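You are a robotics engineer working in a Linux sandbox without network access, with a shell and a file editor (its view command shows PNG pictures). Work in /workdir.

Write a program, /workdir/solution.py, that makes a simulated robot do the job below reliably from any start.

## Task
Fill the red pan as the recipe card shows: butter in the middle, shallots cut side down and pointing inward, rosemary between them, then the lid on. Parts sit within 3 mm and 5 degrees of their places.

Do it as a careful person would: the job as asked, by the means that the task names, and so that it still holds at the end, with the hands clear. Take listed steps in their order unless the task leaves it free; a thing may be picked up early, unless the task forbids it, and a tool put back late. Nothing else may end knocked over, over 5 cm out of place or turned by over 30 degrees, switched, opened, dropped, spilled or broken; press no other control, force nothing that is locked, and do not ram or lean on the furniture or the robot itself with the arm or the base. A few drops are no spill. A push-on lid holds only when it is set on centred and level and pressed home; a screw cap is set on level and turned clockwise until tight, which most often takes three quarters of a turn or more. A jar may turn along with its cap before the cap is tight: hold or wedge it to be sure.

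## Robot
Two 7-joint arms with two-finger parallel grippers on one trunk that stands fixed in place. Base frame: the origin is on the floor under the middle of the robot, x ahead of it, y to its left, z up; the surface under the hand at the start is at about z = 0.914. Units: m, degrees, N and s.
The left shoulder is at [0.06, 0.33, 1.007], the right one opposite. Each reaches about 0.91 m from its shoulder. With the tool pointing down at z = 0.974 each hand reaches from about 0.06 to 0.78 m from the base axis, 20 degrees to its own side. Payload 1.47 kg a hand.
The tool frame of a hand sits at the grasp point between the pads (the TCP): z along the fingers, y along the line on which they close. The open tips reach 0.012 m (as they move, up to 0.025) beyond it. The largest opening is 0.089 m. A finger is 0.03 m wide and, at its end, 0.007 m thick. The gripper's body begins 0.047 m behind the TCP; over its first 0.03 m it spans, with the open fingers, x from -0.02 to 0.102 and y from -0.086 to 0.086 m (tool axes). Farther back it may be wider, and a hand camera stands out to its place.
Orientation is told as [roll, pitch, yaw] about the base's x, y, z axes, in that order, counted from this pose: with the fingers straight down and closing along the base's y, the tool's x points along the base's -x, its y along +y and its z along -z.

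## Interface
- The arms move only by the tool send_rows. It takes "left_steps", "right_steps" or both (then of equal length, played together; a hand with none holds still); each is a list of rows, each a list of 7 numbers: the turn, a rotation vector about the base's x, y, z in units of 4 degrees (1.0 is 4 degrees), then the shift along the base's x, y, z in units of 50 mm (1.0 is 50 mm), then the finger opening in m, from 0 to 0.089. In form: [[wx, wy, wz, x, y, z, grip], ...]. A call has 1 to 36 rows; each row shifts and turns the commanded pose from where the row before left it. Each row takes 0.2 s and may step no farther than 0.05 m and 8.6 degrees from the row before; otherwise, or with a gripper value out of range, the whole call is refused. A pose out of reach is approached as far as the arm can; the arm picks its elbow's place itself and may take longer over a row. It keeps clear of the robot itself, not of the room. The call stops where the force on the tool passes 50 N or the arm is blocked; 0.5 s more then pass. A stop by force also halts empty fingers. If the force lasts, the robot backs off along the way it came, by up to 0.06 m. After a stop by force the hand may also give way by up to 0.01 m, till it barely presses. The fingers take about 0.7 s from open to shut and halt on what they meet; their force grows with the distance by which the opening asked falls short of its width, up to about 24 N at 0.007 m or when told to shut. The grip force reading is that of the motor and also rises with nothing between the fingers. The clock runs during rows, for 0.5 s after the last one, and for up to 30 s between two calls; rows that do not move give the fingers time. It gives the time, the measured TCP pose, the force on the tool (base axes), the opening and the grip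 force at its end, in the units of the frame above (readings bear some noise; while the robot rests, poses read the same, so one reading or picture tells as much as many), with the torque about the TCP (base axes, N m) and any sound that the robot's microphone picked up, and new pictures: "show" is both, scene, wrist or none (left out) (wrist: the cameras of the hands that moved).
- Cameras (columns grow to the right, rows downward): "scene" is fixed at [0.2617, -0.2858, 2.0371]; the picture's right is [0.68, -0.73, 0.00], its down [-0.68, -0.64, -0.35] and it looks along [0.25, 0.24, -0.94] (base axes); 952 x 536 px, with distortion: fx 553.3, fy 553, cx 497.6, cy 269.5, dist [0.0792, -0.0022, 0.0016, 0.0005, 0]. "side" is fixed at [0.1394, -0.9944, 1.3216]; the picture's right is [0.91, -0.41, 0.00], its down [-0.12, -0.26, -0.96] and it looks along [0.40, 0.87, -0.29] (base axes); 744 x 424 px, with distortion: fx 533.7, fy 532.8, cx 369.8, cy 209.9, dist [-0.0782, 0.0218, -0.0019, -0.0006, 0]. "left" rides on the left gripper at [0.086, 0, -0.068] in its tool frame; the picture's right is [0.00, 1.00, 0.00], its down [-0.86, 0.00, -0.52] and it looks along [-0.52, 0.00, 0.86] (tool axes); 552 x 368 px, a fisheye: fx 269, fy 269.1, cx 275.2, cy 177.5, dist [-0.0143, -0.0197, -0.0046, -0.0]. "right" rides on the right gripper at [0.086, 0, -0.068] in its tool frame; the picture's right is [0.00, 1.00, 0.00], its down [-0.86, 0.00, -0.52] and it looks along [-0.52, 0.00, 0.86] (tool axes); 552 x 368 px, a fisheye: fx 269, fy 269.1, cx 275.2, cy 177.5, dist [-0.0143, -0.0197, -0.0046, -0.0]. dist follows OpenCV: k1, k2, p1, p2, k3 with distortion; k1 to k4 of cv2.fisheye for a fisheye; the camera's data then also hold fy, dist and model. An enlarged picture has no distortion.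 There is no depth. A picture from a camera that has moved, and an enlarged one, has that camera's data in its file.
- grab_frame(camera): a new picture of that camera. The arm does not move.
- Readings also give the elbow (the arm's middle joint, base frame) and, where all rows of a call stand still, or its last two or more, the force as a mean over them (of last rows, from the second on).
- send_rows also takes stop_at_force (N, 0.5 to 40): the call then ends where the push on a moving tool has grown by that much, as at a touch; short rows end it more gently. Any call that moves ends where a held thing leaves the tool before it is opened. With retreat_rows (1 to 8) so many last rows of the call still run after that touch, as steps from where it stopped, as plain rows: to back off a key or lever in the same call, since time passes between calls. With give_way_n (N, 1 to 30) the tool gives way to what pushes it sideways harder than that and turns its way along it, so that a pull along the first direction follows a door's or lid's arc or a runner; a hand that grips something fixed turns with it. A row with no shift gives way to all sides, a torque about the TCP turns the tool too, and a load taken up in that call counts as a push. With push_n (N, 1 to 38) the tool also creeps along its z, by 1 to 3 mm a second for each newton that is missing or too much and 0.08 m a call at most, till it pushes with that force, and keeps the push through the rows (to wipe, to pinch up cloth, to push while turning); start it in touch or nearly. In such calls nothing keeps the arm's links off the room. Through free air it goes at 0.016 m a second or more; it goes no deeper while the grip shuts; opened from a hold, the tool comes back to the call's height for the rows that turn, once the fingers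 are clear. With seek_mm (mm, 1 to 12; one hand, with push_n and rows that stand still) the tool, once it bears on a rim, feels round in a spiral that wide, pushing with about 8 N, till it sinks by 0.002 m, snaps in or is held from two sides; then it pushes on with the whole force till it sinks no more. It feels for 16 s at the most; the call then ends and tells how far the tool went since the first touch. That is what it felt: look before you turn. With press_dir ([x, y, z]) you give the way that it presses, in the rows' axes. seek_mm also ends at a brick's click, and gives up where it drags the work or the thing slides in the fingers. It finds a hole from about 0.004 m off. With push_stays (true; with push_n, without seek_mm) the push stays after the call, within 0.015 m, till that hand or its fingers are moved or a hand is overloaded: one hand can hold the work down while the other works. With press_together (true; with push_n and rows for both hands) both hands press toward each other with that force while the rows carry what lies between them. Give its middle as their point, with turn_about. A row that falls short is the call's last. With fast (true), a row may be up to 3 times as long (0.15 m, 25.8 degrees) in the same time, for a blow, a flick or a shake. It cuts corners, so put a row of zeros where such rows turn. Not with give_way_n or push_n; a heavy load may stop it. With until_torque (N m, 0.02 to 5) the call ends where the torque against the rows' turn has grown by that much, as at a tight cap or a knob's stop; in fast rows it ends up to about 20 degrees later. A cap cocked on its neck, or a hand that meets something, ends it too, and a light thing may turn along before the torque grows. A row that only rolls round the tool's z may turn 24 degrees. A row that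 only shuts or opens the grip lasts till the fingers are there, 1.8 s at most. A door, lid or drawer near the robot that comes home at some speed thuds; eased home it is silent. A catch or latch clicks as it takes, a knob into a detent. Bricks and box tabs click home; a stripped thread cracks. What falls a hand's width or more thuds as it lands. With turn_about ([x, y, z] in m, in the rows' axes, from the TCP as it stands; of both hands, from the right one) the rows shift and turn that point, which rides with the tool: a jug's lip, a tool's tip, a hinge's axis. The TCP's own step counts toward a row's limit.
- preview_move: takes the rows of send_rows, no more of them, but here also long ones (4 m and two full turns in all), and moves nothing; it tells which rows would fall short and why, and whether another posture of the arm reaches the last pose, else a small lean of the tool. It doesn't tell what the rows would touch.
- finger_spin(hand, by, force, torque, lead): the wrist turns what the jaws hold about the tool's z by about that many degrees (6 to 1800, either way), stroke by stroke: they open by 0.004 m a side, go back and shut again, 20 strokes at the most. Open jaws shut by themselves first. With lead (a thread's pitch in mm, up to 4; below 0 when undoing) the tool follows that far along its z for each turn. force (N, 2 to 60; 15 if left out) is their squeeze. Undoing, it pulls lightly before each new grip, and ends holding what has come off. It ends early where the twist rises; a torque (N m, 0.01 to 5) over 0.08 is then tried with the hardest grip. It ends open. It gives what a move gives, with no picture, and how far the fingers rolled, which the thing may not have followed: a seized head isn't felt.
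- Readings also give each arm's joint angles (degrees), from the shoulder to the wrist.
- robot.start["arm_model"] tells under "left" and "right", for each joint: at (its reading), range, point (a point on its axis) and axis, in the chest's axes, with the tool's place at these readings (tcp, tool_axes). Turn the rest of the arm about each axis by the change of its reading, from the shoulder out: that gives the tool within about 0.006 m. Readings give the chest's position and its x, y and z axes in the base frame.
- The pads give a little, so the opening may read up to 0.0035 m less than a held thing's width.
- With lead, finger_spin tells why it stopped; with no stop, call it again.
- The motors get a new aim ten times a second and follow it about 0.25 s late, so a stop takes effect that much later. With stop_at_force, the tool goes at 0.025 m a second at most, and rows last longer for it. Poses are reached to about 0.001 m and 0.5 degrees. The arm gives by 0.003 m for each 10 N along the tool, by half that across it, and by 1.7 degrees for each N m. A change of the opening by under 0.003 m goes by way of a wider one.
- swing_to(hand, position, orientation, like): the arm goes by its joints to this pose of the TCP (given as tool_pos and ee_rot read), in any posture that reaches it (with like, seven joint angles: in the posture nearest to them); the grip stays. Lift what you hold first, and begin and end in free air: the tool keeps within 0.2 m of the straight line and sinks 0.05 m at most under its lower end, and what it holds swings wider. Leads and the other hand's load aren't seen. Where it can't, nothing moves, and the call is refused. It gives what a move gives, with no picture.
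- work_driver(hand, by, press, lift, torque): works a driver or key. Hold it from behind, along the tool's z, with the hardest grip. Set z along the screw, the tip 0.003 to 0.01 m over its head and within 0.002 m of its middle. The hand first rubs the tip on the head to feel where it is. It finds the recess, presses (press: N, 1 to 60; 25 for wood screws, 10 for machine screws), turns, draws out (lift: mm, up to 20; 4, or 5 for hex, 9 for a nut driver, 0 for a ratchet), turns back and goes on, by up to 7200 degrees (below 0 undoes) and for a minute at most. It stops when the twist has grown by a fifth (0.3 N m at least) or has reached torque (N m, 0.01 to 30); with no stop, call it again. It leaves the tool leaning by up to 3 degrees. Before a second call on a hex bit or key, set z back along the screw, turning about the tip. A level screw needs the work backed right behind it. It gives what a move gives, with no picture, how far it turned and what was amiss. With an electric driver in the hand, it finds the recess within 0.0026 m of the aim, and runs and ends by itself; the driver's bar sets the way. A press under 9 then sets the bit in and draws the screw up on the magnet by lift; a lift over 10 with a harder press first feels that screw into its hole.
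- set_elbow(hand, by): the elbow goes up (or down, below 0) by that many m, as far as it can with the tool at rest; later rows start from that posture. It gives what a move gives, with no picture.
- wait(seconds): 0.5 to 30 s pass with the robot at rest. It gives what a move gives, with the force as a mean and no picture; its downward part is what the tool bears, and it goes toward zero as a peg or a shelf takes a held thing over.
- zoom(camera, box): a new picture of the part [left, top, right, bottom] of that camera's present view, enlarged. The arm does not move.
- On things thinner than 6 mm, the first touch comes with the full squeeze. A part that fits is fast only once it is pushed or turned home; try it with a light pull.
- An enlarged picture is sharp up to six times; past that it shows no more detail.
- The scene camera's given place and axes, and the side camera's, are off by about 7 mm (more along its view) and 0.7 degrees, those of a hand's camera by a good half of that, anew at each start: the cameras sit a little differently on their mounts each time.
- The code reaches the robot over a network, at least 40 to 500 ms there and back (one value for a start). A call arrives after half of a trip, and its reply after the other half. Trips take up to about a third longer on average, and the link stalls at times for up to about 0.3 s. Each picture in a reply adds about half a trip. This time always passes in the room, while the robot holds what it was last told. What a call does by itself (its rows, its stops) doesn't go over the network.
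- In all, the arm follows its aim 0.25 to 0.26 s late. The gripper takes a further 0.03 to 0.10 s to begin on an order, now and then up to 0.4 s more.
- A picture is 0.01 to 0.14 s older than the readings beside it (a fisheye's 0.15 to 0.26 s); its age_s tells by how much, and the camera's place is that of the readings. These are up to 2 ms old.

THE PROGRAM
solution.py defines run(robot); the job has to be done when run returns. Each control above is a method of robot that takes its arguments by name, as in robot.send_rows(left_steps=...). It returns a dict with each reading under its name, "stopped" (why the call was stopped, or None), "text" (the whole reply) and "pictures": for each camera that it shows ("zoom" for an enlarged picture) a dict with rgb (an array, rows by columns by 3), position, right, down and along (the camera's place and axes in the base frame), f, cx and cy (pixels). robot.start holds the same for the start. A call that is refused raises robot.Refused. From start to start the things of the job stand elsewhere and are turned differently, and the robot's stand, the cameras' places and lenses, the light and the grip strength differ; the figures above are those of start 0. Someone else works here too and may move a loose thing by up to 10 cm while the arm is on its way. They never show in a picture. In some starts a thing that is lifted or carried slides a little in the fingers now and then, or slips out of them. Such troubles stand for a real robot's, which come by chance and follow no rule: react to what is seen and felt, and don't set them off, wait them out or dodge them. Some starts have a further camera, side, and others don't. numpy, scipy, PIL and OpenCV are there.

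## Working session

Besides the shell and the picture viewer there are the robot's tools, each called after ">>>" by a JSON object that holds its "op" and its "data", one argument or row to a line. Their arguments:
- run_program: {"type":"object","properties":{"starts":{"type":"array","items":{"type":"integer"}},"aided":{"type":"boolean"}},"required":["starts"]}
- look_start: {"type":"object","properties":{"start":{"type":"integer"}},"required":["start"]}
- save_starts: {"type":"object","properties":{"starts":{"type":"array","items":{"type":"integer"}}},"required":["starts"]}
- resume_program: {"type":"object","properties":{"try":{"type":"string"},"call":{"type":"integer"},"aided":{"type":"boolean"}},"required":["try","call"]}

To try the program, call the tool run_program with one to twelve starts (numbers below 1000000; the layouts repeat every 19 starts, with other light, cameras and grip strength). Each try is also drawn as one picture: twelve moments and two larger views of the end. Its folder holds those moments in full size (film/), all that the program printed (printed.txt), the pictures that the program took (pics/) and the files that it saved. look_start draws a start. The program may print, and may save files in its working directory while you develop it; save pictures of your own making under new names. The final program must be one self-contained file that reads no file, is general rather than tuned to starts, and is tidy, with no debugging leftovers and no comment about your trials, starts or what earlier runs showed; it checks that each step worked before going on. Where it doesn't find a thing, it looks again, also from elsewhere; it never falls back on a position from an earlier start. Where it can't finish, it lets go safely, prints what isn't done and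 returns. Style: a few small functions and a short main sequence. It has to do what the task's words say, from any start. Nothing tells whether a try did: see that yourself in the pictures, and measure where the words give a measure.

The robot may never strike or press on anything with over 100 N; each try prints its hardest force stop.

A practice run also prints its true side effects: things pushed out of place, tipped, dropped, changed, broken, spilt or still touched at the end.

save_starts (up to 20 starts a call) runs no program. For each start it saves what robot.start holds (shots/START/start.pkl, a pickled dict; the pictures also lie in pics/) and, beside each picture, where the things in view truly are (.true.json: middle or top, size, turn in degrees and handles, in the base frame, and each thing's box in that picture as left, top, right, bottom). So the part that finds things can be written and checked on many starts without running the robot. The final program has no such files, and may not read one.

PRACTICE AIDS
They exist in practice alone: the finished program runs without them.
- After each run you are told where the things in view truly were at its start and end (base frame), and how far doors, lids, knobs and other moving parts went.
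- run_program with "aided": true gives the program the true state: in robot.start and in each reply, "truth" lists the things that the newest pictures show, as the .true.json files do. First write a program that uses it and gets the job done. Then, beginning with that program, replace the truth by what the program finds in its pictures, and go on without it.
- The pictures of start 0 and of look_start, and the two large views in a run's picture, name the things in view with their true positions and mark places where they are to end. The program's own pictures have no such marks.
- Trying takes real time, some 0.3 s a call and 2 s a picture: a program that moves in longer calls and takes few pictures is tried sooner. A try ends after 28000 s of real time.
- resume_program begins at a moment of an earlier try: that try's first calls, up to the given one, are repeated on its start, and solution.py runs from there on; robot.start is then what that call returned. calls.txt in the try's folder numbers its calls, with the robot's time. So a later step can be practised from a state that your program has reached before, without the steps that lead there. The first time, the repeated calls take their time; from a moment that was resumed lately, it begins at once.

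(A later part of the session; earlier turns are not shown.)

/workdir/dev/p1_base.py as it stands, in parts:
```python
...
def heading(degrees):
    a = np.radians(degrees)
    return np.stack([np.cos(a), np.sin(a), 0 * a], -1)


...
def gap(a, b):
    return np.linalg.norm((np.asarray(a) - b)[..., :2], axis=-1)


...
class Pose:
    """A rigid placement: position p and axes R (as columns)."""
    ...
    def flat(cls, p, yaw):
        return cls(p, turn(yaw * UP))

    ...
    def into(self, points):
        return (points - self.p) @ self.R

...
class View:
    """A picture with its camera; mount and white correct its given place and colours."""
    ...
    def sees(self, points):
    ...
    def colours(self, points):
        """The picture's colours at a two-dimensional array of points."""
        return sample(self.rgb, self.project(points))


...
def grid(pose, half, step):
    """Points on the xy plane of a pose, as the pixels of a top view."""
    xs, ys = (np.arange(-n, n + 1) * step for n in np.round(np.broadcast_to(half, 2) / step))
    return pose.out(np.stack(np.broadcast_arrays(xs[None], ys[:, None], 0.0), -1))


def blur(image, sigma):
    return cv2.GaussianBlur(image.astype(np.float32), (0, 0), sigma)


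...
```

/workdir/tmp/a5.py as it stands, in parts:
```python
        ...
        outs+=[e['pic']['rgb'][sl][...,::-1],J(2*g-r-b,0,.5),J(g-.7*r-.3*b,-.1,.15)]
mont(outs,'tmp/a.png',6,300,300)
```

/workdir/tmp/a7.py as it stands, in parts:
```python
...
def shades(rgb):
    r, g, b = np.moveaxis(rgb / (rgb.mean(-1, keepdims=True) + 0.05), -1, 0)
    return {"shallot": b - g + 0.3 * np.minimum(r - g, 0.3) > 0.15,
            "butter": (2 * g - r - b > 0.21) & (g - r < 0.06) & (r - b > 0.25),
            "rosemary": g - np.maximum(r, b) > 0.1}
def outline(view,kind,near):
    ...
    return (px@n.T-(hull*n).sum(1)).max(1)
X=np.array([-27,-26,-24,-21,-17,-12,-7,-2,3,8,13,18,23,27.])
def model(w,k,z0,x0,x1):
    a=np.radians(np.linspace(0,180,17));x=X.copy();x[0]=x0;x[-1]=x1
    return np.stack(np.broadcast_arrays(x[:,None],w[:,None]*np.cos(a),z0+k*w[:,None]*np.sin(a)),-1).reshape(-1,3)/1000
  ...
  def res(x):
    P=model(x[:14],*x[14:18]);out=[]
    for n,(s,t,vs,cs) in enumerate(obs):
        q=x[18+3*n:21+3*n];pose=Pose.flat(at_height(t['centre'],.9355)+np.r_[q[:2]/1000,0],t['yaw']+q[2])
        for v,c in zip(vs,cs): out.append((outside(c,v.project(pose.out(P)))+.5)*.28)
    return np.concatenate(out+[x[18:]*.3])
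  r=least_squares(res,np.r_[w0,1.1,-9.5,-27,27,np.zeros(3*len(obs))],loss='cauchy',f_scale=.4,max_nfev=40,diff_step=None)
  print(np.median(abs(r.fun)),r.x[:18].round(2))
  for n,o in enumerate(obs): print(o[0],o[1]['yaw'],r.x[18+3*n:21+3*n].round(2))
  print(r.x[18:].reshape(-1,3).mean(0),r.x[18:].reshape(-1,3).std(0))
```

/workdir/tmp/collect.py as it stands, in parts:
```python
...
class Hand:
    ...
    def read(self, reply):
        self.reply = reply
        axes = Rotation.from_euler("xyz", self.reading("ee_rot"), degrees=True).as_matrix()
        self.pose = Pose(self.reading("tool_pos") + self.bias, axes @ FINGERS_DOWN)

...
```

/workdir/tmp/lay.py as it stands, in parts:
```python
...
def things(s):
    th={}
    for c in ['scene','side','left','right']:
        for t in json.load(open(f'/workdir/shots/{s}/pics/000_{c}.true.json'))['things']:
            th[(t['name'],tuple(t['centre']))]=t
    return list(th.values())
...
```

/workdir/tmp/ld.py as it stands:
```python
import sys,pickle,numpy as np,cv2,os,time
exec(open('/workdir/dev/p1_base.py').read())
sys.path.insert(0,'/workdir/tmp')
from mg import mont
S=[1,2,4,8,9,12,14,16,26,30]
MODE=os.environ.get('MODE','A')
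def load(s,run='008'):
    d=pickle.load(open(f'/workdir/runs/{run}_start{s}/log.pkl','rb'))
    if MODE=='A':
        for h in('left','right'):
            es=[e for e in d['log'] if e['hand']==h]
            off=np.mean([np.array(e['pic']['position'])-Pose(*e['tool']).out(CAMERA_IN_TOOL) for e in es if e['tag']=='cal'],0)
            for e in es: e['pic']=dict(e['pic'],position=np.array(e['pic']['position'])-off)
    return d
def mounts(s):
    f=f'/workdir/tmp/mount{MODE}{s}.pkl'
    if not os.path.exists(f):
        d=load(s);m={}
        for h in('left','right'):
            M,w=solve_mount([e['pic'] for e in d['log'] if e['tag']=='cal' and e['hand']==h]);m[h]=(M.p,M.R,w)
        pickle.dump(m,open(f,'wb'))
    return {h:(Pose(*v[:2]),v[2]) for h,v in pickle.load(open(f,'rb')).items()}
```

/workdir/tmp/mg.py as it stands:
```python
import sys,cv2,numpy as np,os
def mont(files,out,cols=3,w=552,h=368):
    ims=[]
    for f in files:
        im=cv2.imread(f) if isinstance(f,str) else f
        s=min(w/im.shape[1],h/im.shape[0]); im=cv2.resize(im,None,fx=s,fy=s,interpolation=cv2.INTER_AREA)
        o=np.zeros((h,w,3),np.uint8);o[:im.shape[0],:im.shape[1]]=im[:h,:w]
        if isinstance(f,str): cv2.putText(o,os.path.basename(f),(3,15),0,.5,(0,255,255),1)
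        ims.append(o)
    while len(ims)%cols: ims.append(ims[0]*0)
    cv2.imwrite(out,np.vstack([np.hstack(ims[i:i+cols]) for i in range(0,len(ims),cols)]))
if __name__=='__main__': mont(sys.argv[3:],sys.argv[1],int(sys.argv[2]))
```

```bash
cd /workdir && python - <<'E'
s=open('tmp/a7.py').read()
s=s.replace("P=model(x[:14],*x[14:18])","P=model(x[:14],*x[14:16],-26.7,26.7)").replace("x[18:]*.3]","x[18:]*.3,np.diff(np.diff(x[1:14])/np.diff(X[1:]))*2]")
s=s.replace("for n,o in enumerate(obs): print","for n,o in enumerate(obs): 0 and print")
open('tmp/a7.py','w').write(s)
E
python tmp/a7.py
```

```text
22
0.13573813403393914 [ -0.06   5.66   9.26  12.31  14.46  16.2   16.65  16.41  15.55  13.85
  11.44   8.02   4.21   1.39   1.13  -9.61 -27.    27.  ]
[-0.08614408 -0.042236   -0.12119241] [0.33589449 0.3579096  0.48318668]
```

```bash
cd /workdir && cat > tmp/a9.py <<'E'
exec(open('/workdir/tmp/a7.py').read().split("X=np.array")[0])
outs=[]
for s in S:
    m=mounts(s);d=load(s);E=[e for e in d['log'] if e['tag']=='part' and 'rosem' in e['t']['name']]
    for e in E:
        t=e['t'];v=View(e['pic'],*m['left']);P=grid(Pose.flat(t['centre'],t['yaw']),(.045,.018),.0002)
        c=v.colours(P);mk=shades(blur(c,1))['rosemary']
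        im=np.uint8(np.clip(c[...,::-1]*110,0,255));im=np.ascontiguousarray(im)
        cv2.drawContours(im,cv2.findContours(np.uint8(mk),cv2.RETR_LIST,cv2.CHAIN_APPROX_NONE)[0],-1,(0,0,255),1)
        y,x=np.nonzero(mk);x=(x-225)*.2;y=(y-90)*.2;C=np.cov(x,y);ang=np.degrees(.5*np.arctan2(2*C[0,1],C[0,0]-C[1,1]))
        g=np.log(blur(c.mean(-1),1)+.1);gy,gx=np.gradient(g);Y=(np.arange(181)[:,None]-90)*.2-y.mean()
        w=cv2.dilate(np.uint8(mk),np.ones((3,3)))*np.clip(Y/3,-1,1);chev=-(gx*gy*w).sum()/((gx**2+gy**2)*abs(w)).sum()
        print(s,t['tilt'],t['centre'][2],'c %.1f %.1f ang %.1f ends %.1f %.1f area %d chev %.2f'%(x.mean(),y.mean(),ang,*np.percentile(x,[.5,99.5]),len(x)*.04,chev))
        cv2.putText(im,f"{s} t{t['tilt']}",(3,15),0,.5,(0,255,255));outs.append(im)
mont(outs,'tmp/a.png',4,451,181)
E
python tmp/a9.py
```

```text
1 7 0.925 c 2.7 -0.1 ang -2.9 ends -25.4 31.8 area 650 chev 0.32
1 7 0.925 c 1.7 0.1 ang 0.1 ends -27.4 32.6 area 654 chev 0.31
1 0 0.922 c 4.2 0.3 ang -0.0 ends -24.5 33.2 area 603 chev 0.30
1 0 0.922 c 3.0 -0.1 ang 0.7 ends -24.6 32.8 area 696 chev 0.33
2 18 0.928 c 2.2 0.2 ang 6.6 ends -23.8 31.6 area 570 chev 0.31
2 18 0.928 c 3.8 0.8 ang 1.5 ends -21.5 29.4 area 508 chev 0.26
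2 90 0.922 c -0.8 -0.5 ang -2.0 ends -24.2 27.8 area 387 chev 0.34
2 90 0.922 c 2.3 0.5 ang 0.1 ends -25.2 31.2 area 436 chev 0.35
4 0 0.922 c 3.7 0.2 ang 0.1 ends -24.8 32.8 area 702 chev 0.35
4 0 0.922 c 4.0 0.1 ang -0.0 ends -24.2 34.6 area 659 chev 0.32
4 0 0.934 c 2.7 0.6 ang 0.0 ends -24.6 32.6 area 559 chev 0.30
4 0 0.934 c 3.0 0.7 ang 0.0 ends -24.4 31.8 area 595 chev 0.37
8 9 0.926 c 0.8 0.6 ang -3.9 ends -24.6 29.4 area 594 chev 0.26
8 9 0.926 c 2.1 0.9 ang -1.8 ends -27.2 32.6 area 658 chev 0.29
8 0 0.934 c 3.2 -0.6 ang 0.0 ends -24.6 32.0 area 541 chev 0.30
8 0 0.934 c 2.9 -0.7 ang -0.1 ends -24.0 32.2 area 582 chev 0.32
9 19 0.929 c 5.3 -0.3 ang -7.6 ends -19.8 29.8 area 531 chev 0.25
9 19 0.929 c 4.7 -0.1 ang -6.1 ends -23.8 36.0 area 680 chev 0.29
9 0 0.934 c 3.4 0.2 ang -0.1 ends -23.8 33.8 area 566 chev 0.30
9 0 0.934 c 3.3 0.4 ang 0.3 ends -24.2 32.8 area 584 chev 0.32
12 0 0.922 c 3.5 -0.0 ang -0.2 ends -24.8 32.8 area 620 chev 0.32
12 0 0.922 c 4.0 0.1 ang 0.6 ends -24.4 33.2 area 674 chev 0.34
12 45 0.922 c 2.6 -0.1 ang 0.4 ends -25.0 31.8 area 515 chev 0.34
12 45 0.922 c 3.5 0.3 ang 0.9 ends -24.6 32.4 area 659 chev 0.34
14 90 0.922 c 5.5 -0.6 ang -0.8 ends -23.6 32.0 area 317 chev 0.34
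14 90 0.922 c 4.2 0.3 ang 0.5 ends -24.0 32.2 area 507 chev 0.35
14 0 0.934 c 2.9 0.6 ang -0.5 ends -23.8 32.6 area 538 chev 0.33
14 0 0.934 c 3.6 0.5 ang -0.2 ends -23.6 33.2 area 555 chev 0.30
16 0 0.922 c 4.0 0.1 ang -0.1 ends -24.8 32.8 area 599 chev 0.33
16 0 0.922 c 3.6 -0.1 ang -0.1 ends -24.4 33.4 area 696 chev 0.35
16 0 0.934 c 3.3 -0.1 ang 0.6 ends -24.0 32.4 area 585 chev 0.32
16 0 0.934 c 3.0 0.3 ang 0.6 ends -24.8 31.8 area 543 chev 0.31
26 25 0.932 c 1.5 -0.1 ang 10.3 ends -20.8 25.4 area 528 chev 0.27
26 25 0.932 c 1.8 -0.4 ang -7.8 ends -20.2 25.4 area 522 chev 0.30
26 135 0.922 c 2.4 0.3 ang -1.3 ends -23.8 31.2 area 563 chev 0.32
26 135 0.922 c 2.6 0.2 ang -0.1 ends -24.0 31.6 area 608 chev 0.30
30 135 0.922 c 5.1 -0.7 ang -0.5 ends -23.4 32.8 area 580 chev 0.33
30 135 0.922 c 3.5 -0.7 ang -0.6 ends -23.4 32.8 area 657 chev 0.35
30 0 0.934 c 3.3 -0.5 ang 0.5 ends -24.2 32.0 area 552 chev 0.32
30 0 0.934 c 3.3 -0.6 ang 0.8 ends -24.6 31.6 area 562 chev 0.30
```

View /workdir/tmp/a.png

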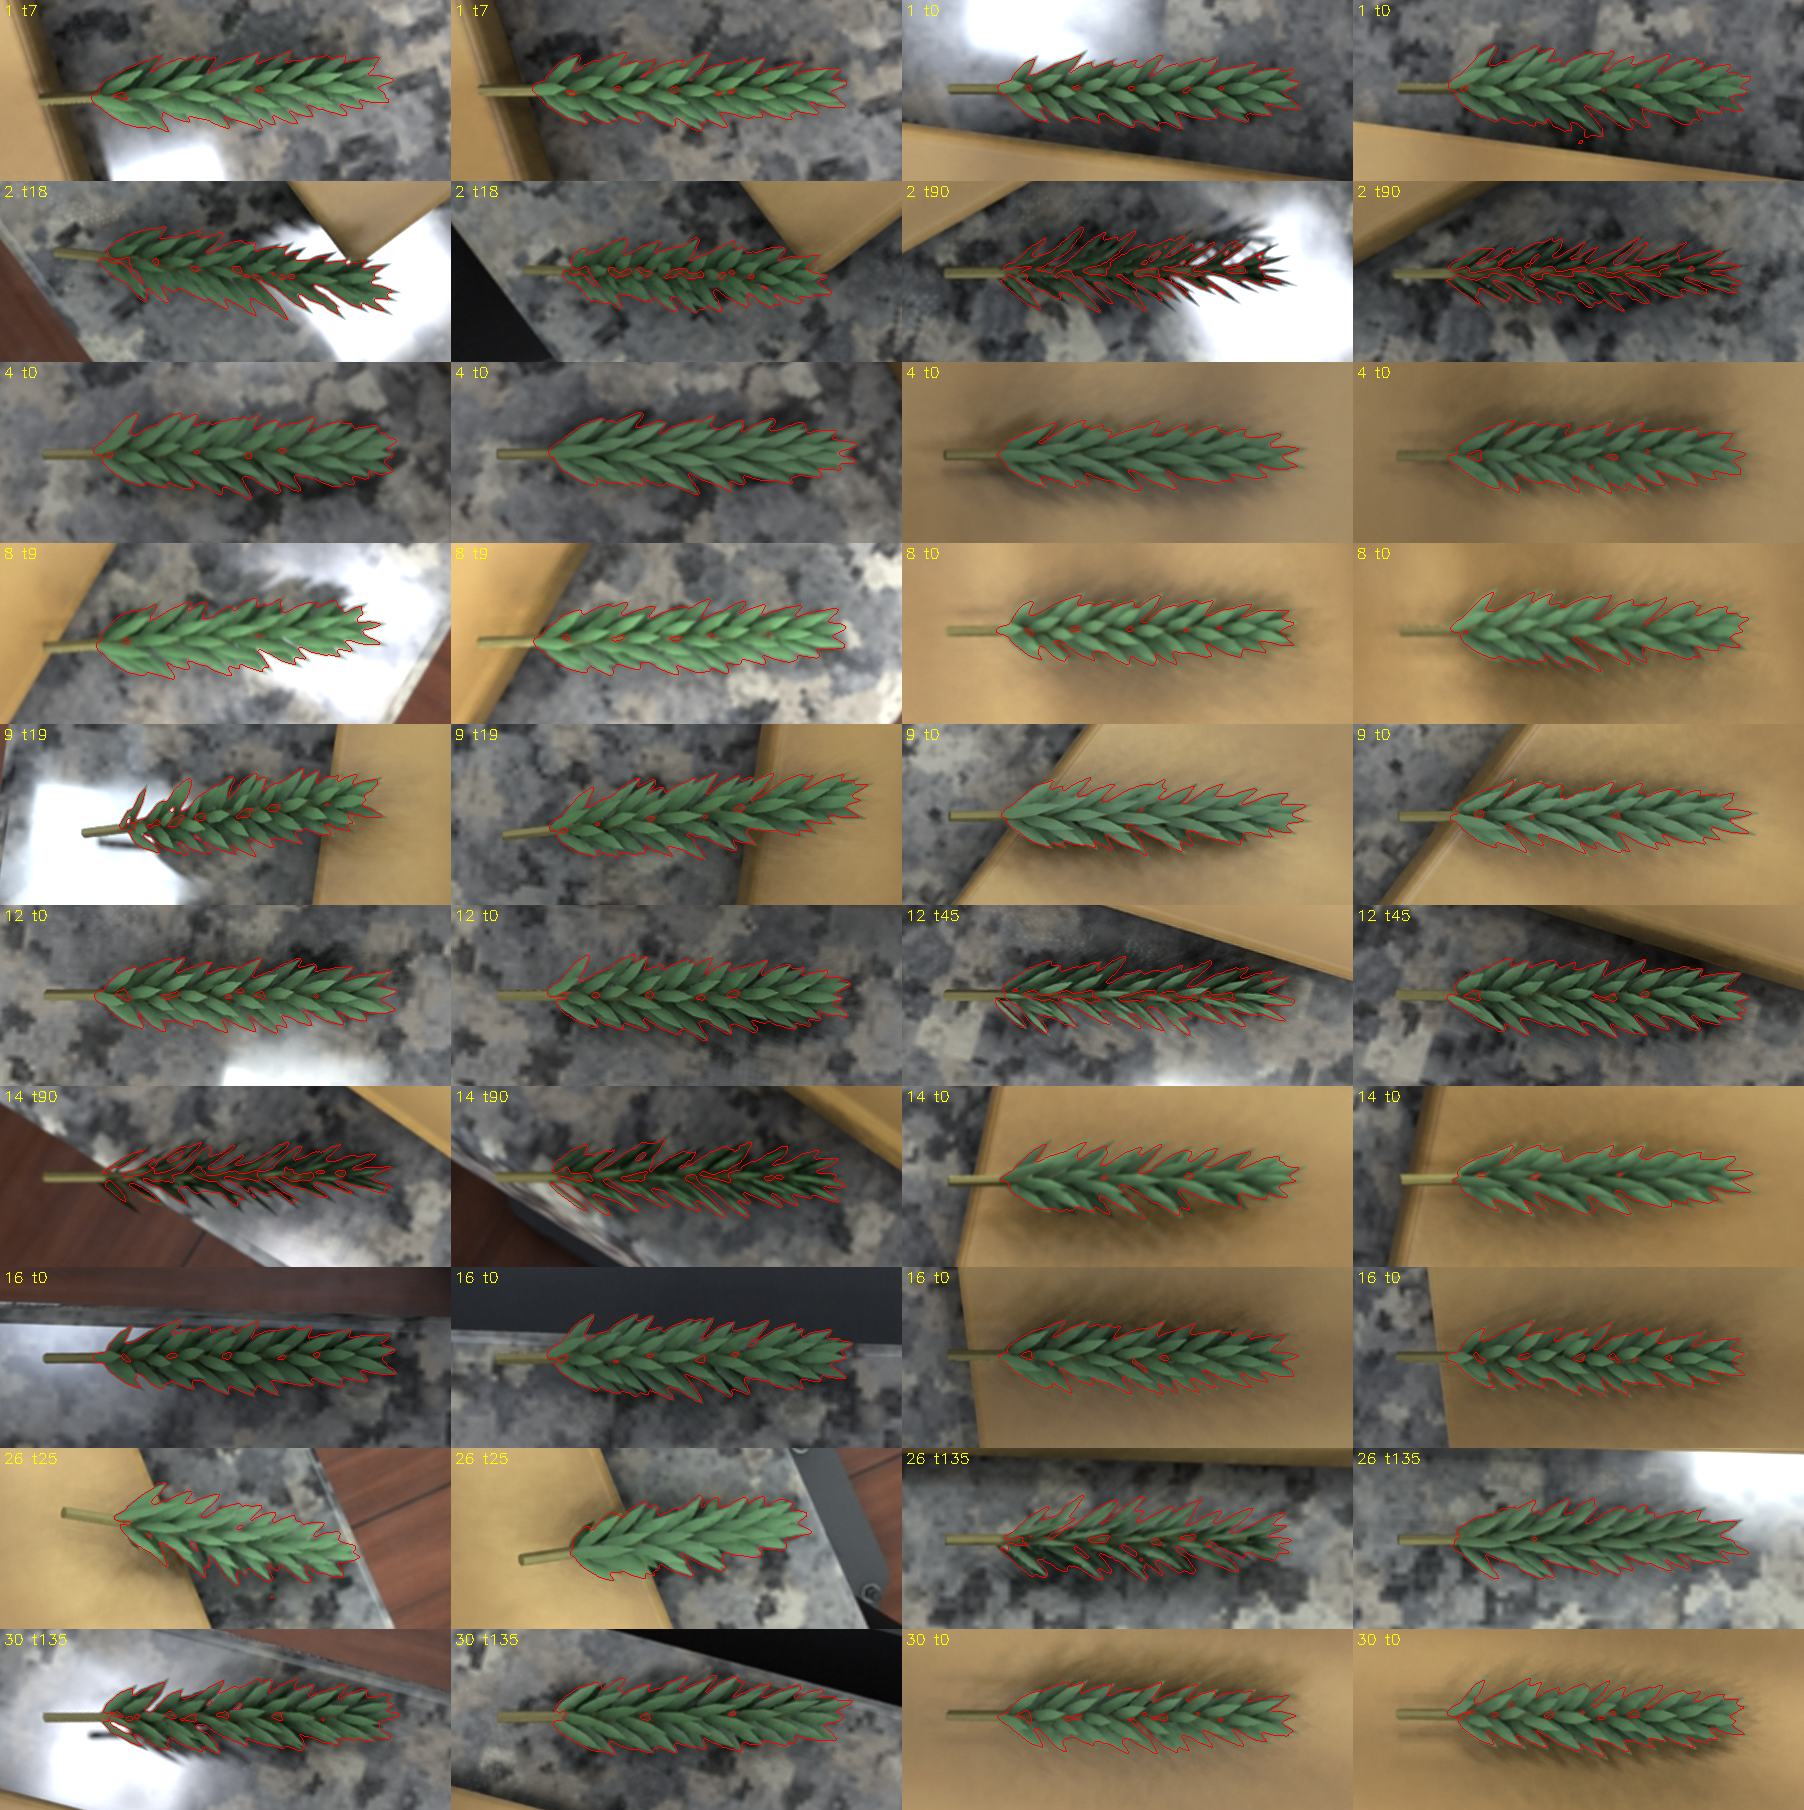

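View /workdir/tmp/lay.png

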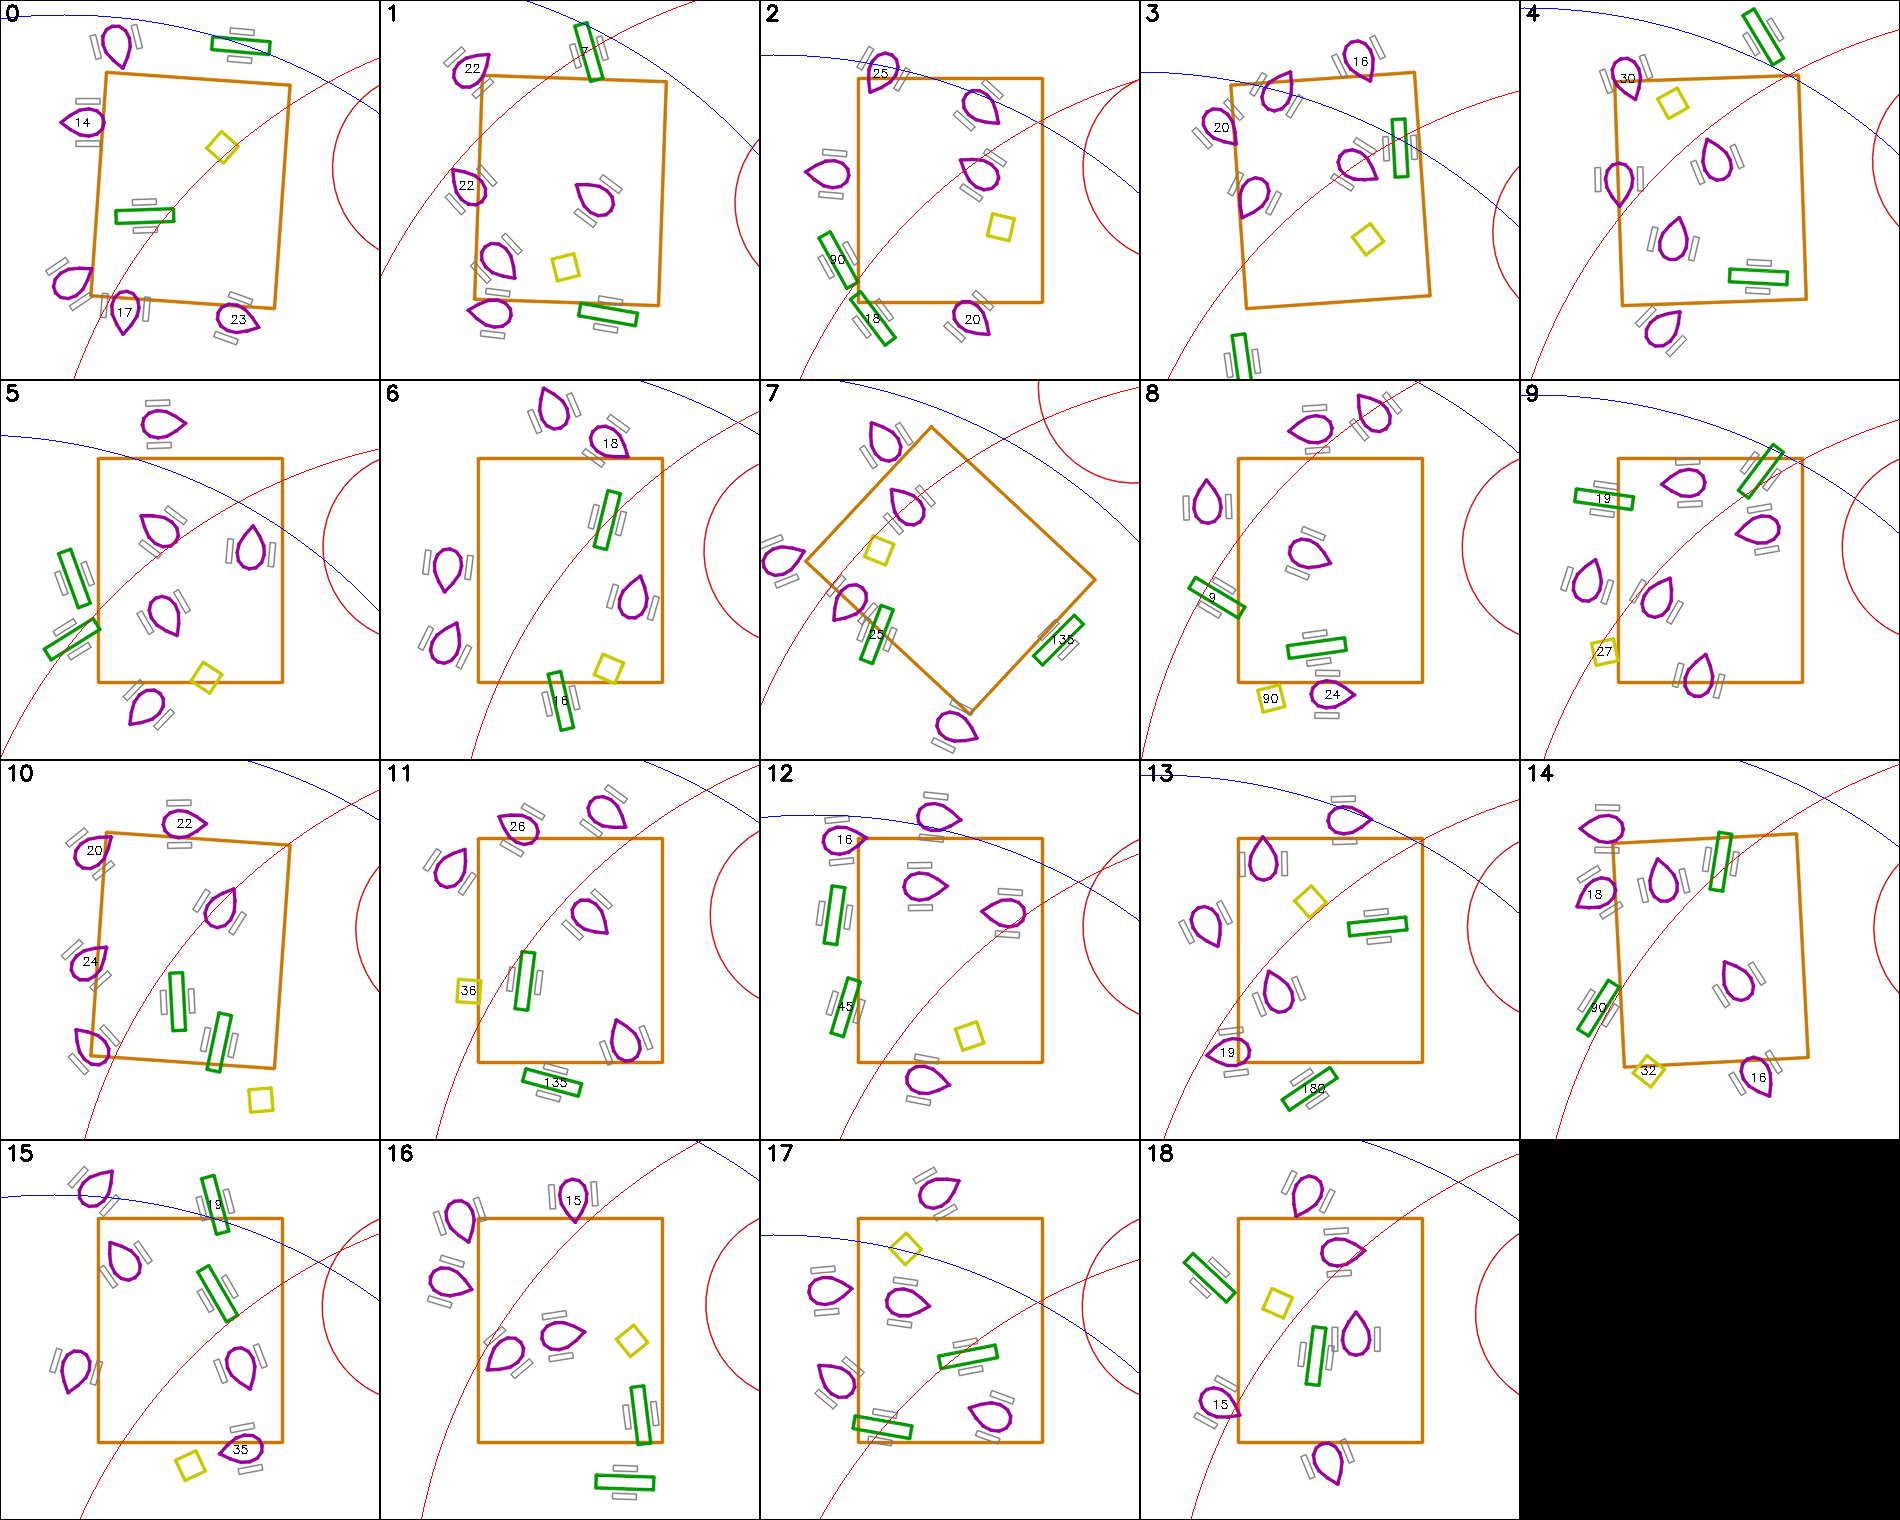

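```bash
cd /workdir && cat > tmp/b1.py <<'E'
exec(open('/workdir/tmp/ld.py').read())
from lay import things
for s in range(19):
    T=things(s);g=lambda n:[t for t in T if n in t['name']]
    p=g('enamel')[0];pan=np.array(p['centre'])-.0725*heading(p['yaw']);c=g('card')[0];l=g('lid')[0];b=g('board')[0]
    C=Pose.flat(c['centre'],c['yaw']);q=C.into(pan);ql=C.into(np.array(l['centre']));qb=C.into(np.array(b['centre']))
    P=Pose.flat(pan,p['yaw'])
    print(s,'pan',pan[:2].round(2),p['yaw'],'card yaw',c['yaw'],'pan in card',q[0].round(2),(abs(q[1])-c['size'][1]/2).round(3),'lid in card',ql[0].round(2),(abs(ql[1])-c['size'][1]/2).round(3),'lid in pan',P.into(np.array(l['centre']))[:2].round(3),'board',np.round(b['centre'][:2],2),gap(pan,b['centre']).round(2), 'reach',gap(pan,[.06,-.33,0]).round(2),gap(l['centre'],[.06,-.33,0]).round(2))
outs=[]
for s in S[:9]:
    d=load(s);v=View(d['log'][0]['pic'])
    P=grid(Pose.flat([.5,-.15,.95],-90),(.8,.5),.003)
    outs.append(np.uint8(v.colours(P)*v.sees(P)[...,None])[::-1,:,::-1])
mont(outs,'tmp/a.png',3,535,335)
E
python tmp/b1.py
```

```text
Traceback (most recent call last):
  File "/workdir/tmp/b1.py", line 5, in <module>
    p=g('enamel')[0];pan=np.array(p['centre'])-.0725*heading(p['yaw']);c=g('card')[0];l=g('lid')[0];b=g('board')[0]
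                                                                         ~~~~~~~~~^^^
IndexError: list index out of range
```

View /workdir/tmp/a.png

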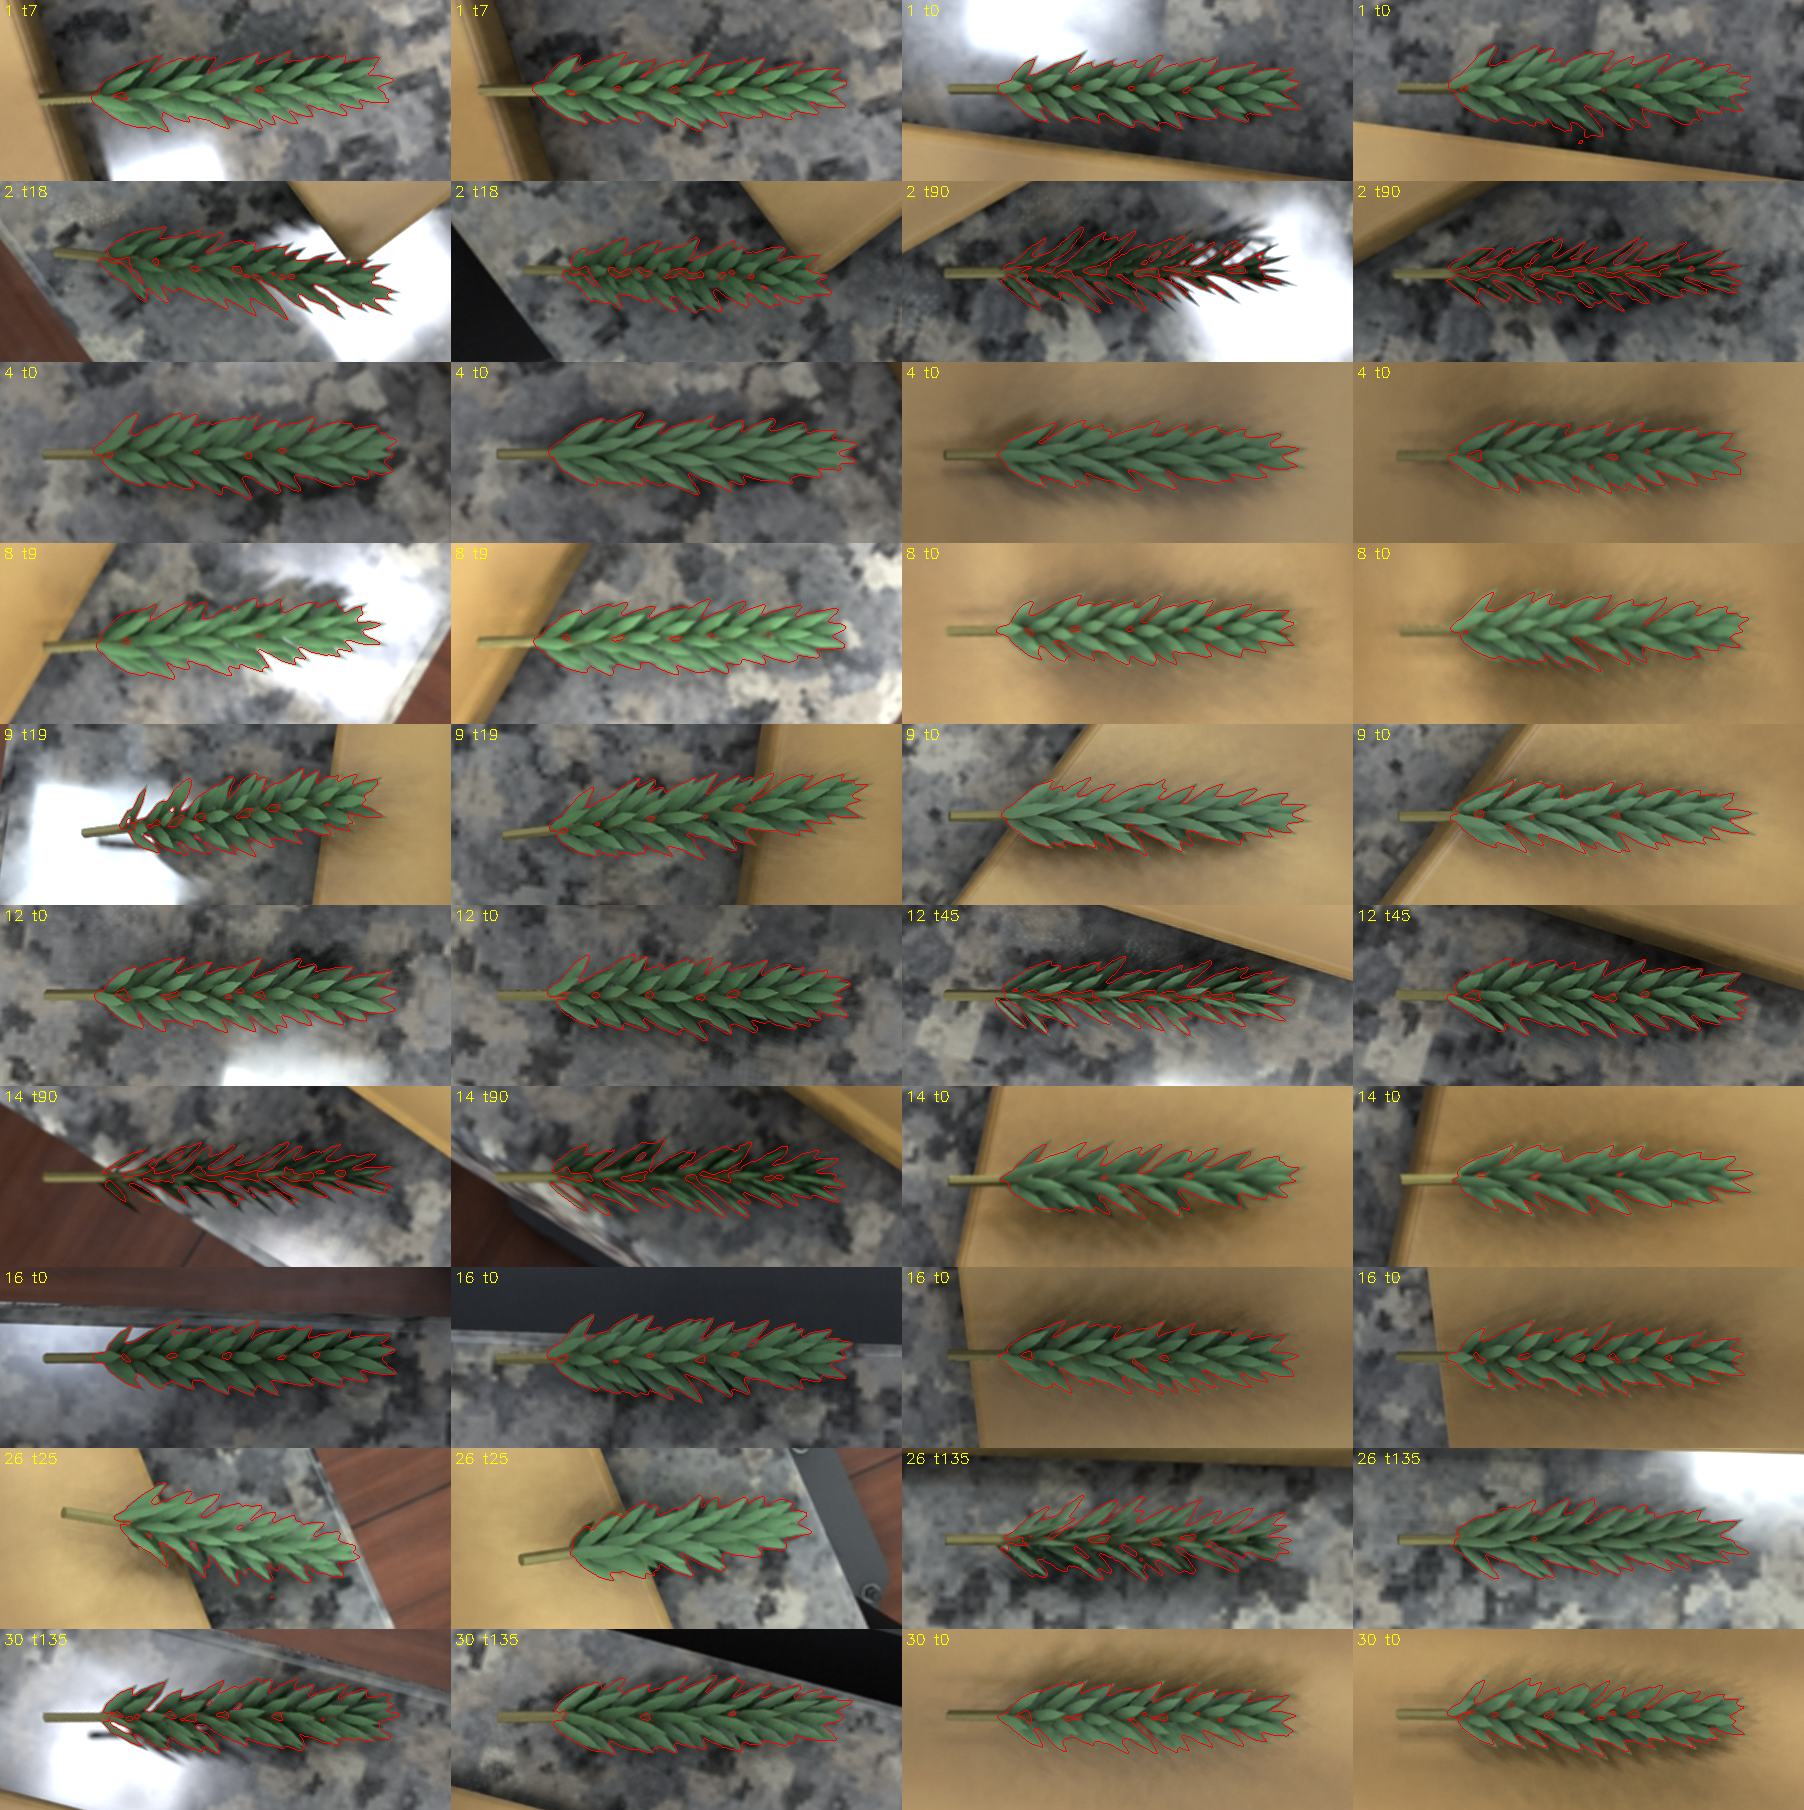

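```bash
cd /workdir && sed -i "s/c=g('card')\[0\]/c=(g('card')+[dict(centre=[9,9,9],yaw=0,size=[0,0,0])])[0]/" tmp/b1.py && python tmp/b1.py
```

```text
0 pan [ 0.56 -0.12] -125.0 card yaw 0 pan in card -8.44 9.125 lid in card -8.48 9.381 lid in pan [0.232 0.115] board [0.53 0.17] 0.3 reach 0.54 0.46
1 pan [ 0.46 -0.27] -125.0 card yaw 0 pan in card -8.54 9.275 lid in card -8.61 9.59 lid in pan [0.298 0.125] board [0.48 0.05] 0.33 reach 0.4 0.42
2 pan [ 0.61 -0.18] -125.0 card yaw 0 pan in card -8.39 9.176 lid in card -8.42 9.422 lid in pan [0.218 0.119] board [0.58 0.11] 0.29 reach 0.57 0.53
3 pan [ 0.55 -0.24] -124.0 card yaw 0 pan in card -8.45 9.237 lid in card -8.47 9.539 lid in pan [0.264 0.149] board [0.6  0.09] 0.33 reach 0.5 0.51
4 pan [ 0.56 -0.22] -125.0 card yaw 0 pan in card -8.44 9.225 lid in card -8.52 9.511 lid in pan [0.28  0.099] board [0.52 0.1 ] 0.32 reach 0.51 0.46
5 pan [ 0.61 -0.23] -125.0 card yaw 0 pan in card -8.39 9.226 lid in card -8.45 9.51 lid in pan [0.265 0.117] board [0.58 0.06] 0.29 reach 0.56 0.52
6 pan [ 0.5  -0.08] -121.0 card yaw 0 pan in card -8.5 9.077 lid in card -8.5 9.391 lid in pan [0.272 0.157] board [0.48 0.21] 0.29 reach 0.51 0.44
7 pan [ 0.73 -0.16] -79.0 card yaw 0 pan in card -8.27 9.163 lid in card -8.11 9.405 lid in pan [0.268 0.112] board [0.5  0.07] 0.32 reach 0.69 0.84
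8 pan [ 0.46 -0.17] -125.0 card yaw 0 pan in card -8.54 9.175 lid in card -8.58 9.431 lid in pan [0.232 0.116] board [0.43 0.11] 0.29 reach 0.43 0.38
9 pan [ 0.56 -0.17] -125.0 card yaw 0 pan in card -8.44 9.175 lid in card -8.52 9.458 lid in pan [0.28  0.095] board [0.53 0.11] 0.29 reach 0.52 0.44
10 pan [ 0.51 -0.12] -125.0 card yaw 0 pan in card -8.49 9.125 lid in card -8.56 9.381 lid in pan [0.249 0.092] board [0.48 0.2 ] 0.33 reach 0.49 0.39
11 pan [ 0.51 -0.12] -125.0 card yaw 0 pan in card -8.49 9.125 lid in card -8.53 9.441 lid in pan [0.282 0.148] board [0.46 0.17] 0.3 reach 0.49 0.42
12 pan [ 0.61 -0.13] -125.0 card yaw 0 pan in card -8.39 9.126 lid in card -8.45 9.418 lid in pan [0.272 0.121] board [0.58 0.16] 0.29 reach 0.59 0.5
13 pan [ 0.56 -0.18] -123.0 card yaw 0 pan in card -8.44 9.181 lid in card -8.48 9.474 lid in pan [0.264 0.131] board [0.53 0.11] 0.29 reach 0.52 0.49
14 pan [ 0.5  -0.18] -123.0 card yaw 0 pan in card -8.5 9.181 lid in card -8.49 9.49 lid in pan [0.258 0.169] board [0.48 0.14] 0.33 reach 0.47 0.47
15 pan [ 0.61 -0.12] -125.0 card yaw 0 pan in card -8.39 9.125 lid in card -8.4 9.387 lid in pan [0.219 0.145] board [0.58 0.16] 0.29 reach 0.59 0.55
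16 pan [ 0.46 -0.13] -120.0 card yaw 0 pan in card -8.54 9.129 lid in card -8.55 9.442 lid in pan [0.277 0.146] board [0.43 0.16] 0.29 reach 0.45 0.41
17 pan [ 0.66 -0.17] -125.0 card yaw 0 pan in card -8.34 9.175 lid in card -8.38 9.47 lid in pan [0.266 0.135] board [0.63 0.11] 0.29 reach 0.62 0.58
18 pan [ 0.5  -0.14] -126.0 card yaw 0 pan in card -8.5 9.141 lid in card -8.51 9.394 lid in pan [0.21  0.141] board [0.48 0.16] 0.3 reach 0.48 0.44
```

```bash
cd /workdir && cat > tmp/b2.py <<'E'
exec(open('/workdir/tmp/ld.py').read())
for s in S+[7,20,21]:
    T=load(s,'008' if s in S else '007')['truth'];g=lambda n:[t for t in T if n in t['name']]
    p=g('enamel')[0];pan=np.array(p['centre'])-.0725*heading(p['yaw']);l=g('lid')[0];b=g('board')[0]
    if not g('card'): print(s,[t['name'] for t in T]);continue
    c=g('card')[0]
    C=Pose.flat(c['centre'],c['yaw']);q=C.into(pan);ql=C.into(np.array(l['centre']))
    print(s,'pan',pan[:2].round(2),p['yaw'],'card yaw',c['yaw'],c['size'],'pan in card',q[0].round(2),(abs(q[1])-c['size'][1]/2).round(3),'lid in card',ql[0].round(2),(abs(ql[1])-c['size'][1]/2).round(3))
E
python tmp/b2.py
```

```text
1 pan [ 0.46 -0.27] -125.0 card yaw -88.0 [0.42, 0.193, 0.265] pan in card -0.24 0.144 lid in card 0.08 0.223
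2 ['red enamel pan', 'butter pat', 'shallot half', 'shallot half', 'shallot half', 'shallot half', 'shallot half', 'rosemary sprig', 'rosemary sprig', 'glass pan lid', 'bamboo board']
4 ['red enamel pan', 'butter pat', 'shallot half', 'shallot half', 'shallot half', 'shallot half', 'shallot half', 'rosemary sprig', 'rosemary sprig', 'glass pan lid', 'bamboo board']
8 pan [ 0.46 -0.17] -125.0 card yaw -90.0 [0.42, 0.193, 0.265] pan in card -0.25 0.143 lid in card 0.01 0.18
9 ['red enamel pan', 'butter pat', 'shallot half', 'shallot half', 'shallot half', 'shallot half', 'shallot half', 'rosemary sprig', 'rosemary sprig', 'glass pan lid', 'bamboo board']
12 ['red enamel pan', 'butter pat', 'shallot half', 'shallot half', 'shallot half', 'shallot half', 'shallot half', 'rosemary sprig', 'rosemary sprig', 'glass pan lid', 'bamboo board']
14 pan [ 0.5  -0.18] -123.0 card yaw -90.0 [0.42, 0.193, 0.265] pan in card -0.24 0.149 lid in card 0.06 0.148
16 pan [ 0.46 -0.13] -120.0 card yaw -92.0 [0.42, 0.193, 0.265] pan in card -0.23 0.156 lid in card 0.09 0.158
26 ['red enamel pan', 'butter pat', 'shallot half', 'shallot half', 'shallot half', 'shallot half', 'shallot half', 'rosemary sprig', 'rosemary sprig', 'glass pan lid', 'bamboo board']
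30 ['red enamel pan', 'butter pat', 'shallot half', 'shallot half', 'shallot half', 'shallot half', 'shallot half', 'rosemary sprig', 'rosemary sprig', 'glass pan lid', 'bamboo board']
7 ['red enamel pan', 'butter pat', 'shallot half', 'shallot half', 'shallot half', 'shallot half', 'shallot half', 'rosemary sprig', 'rosemary sprig', 'glass pan lid', 'bamboo board']
20 pan [ 0.46 -0.27] -125.0 card yaw -88.0 [0.42, 0.193, 0.265] pan in card -0.24 0.144 lid in card 0.08 0.223
21 ['red enamel pan', 'butter pat', 'shallot half', 'shallot half', 'shallot half', 'shallot half', 'shallot half', 'rosemary sprig', 'rosemary sprig', 'glass pan lid', 'bamboo board']
```

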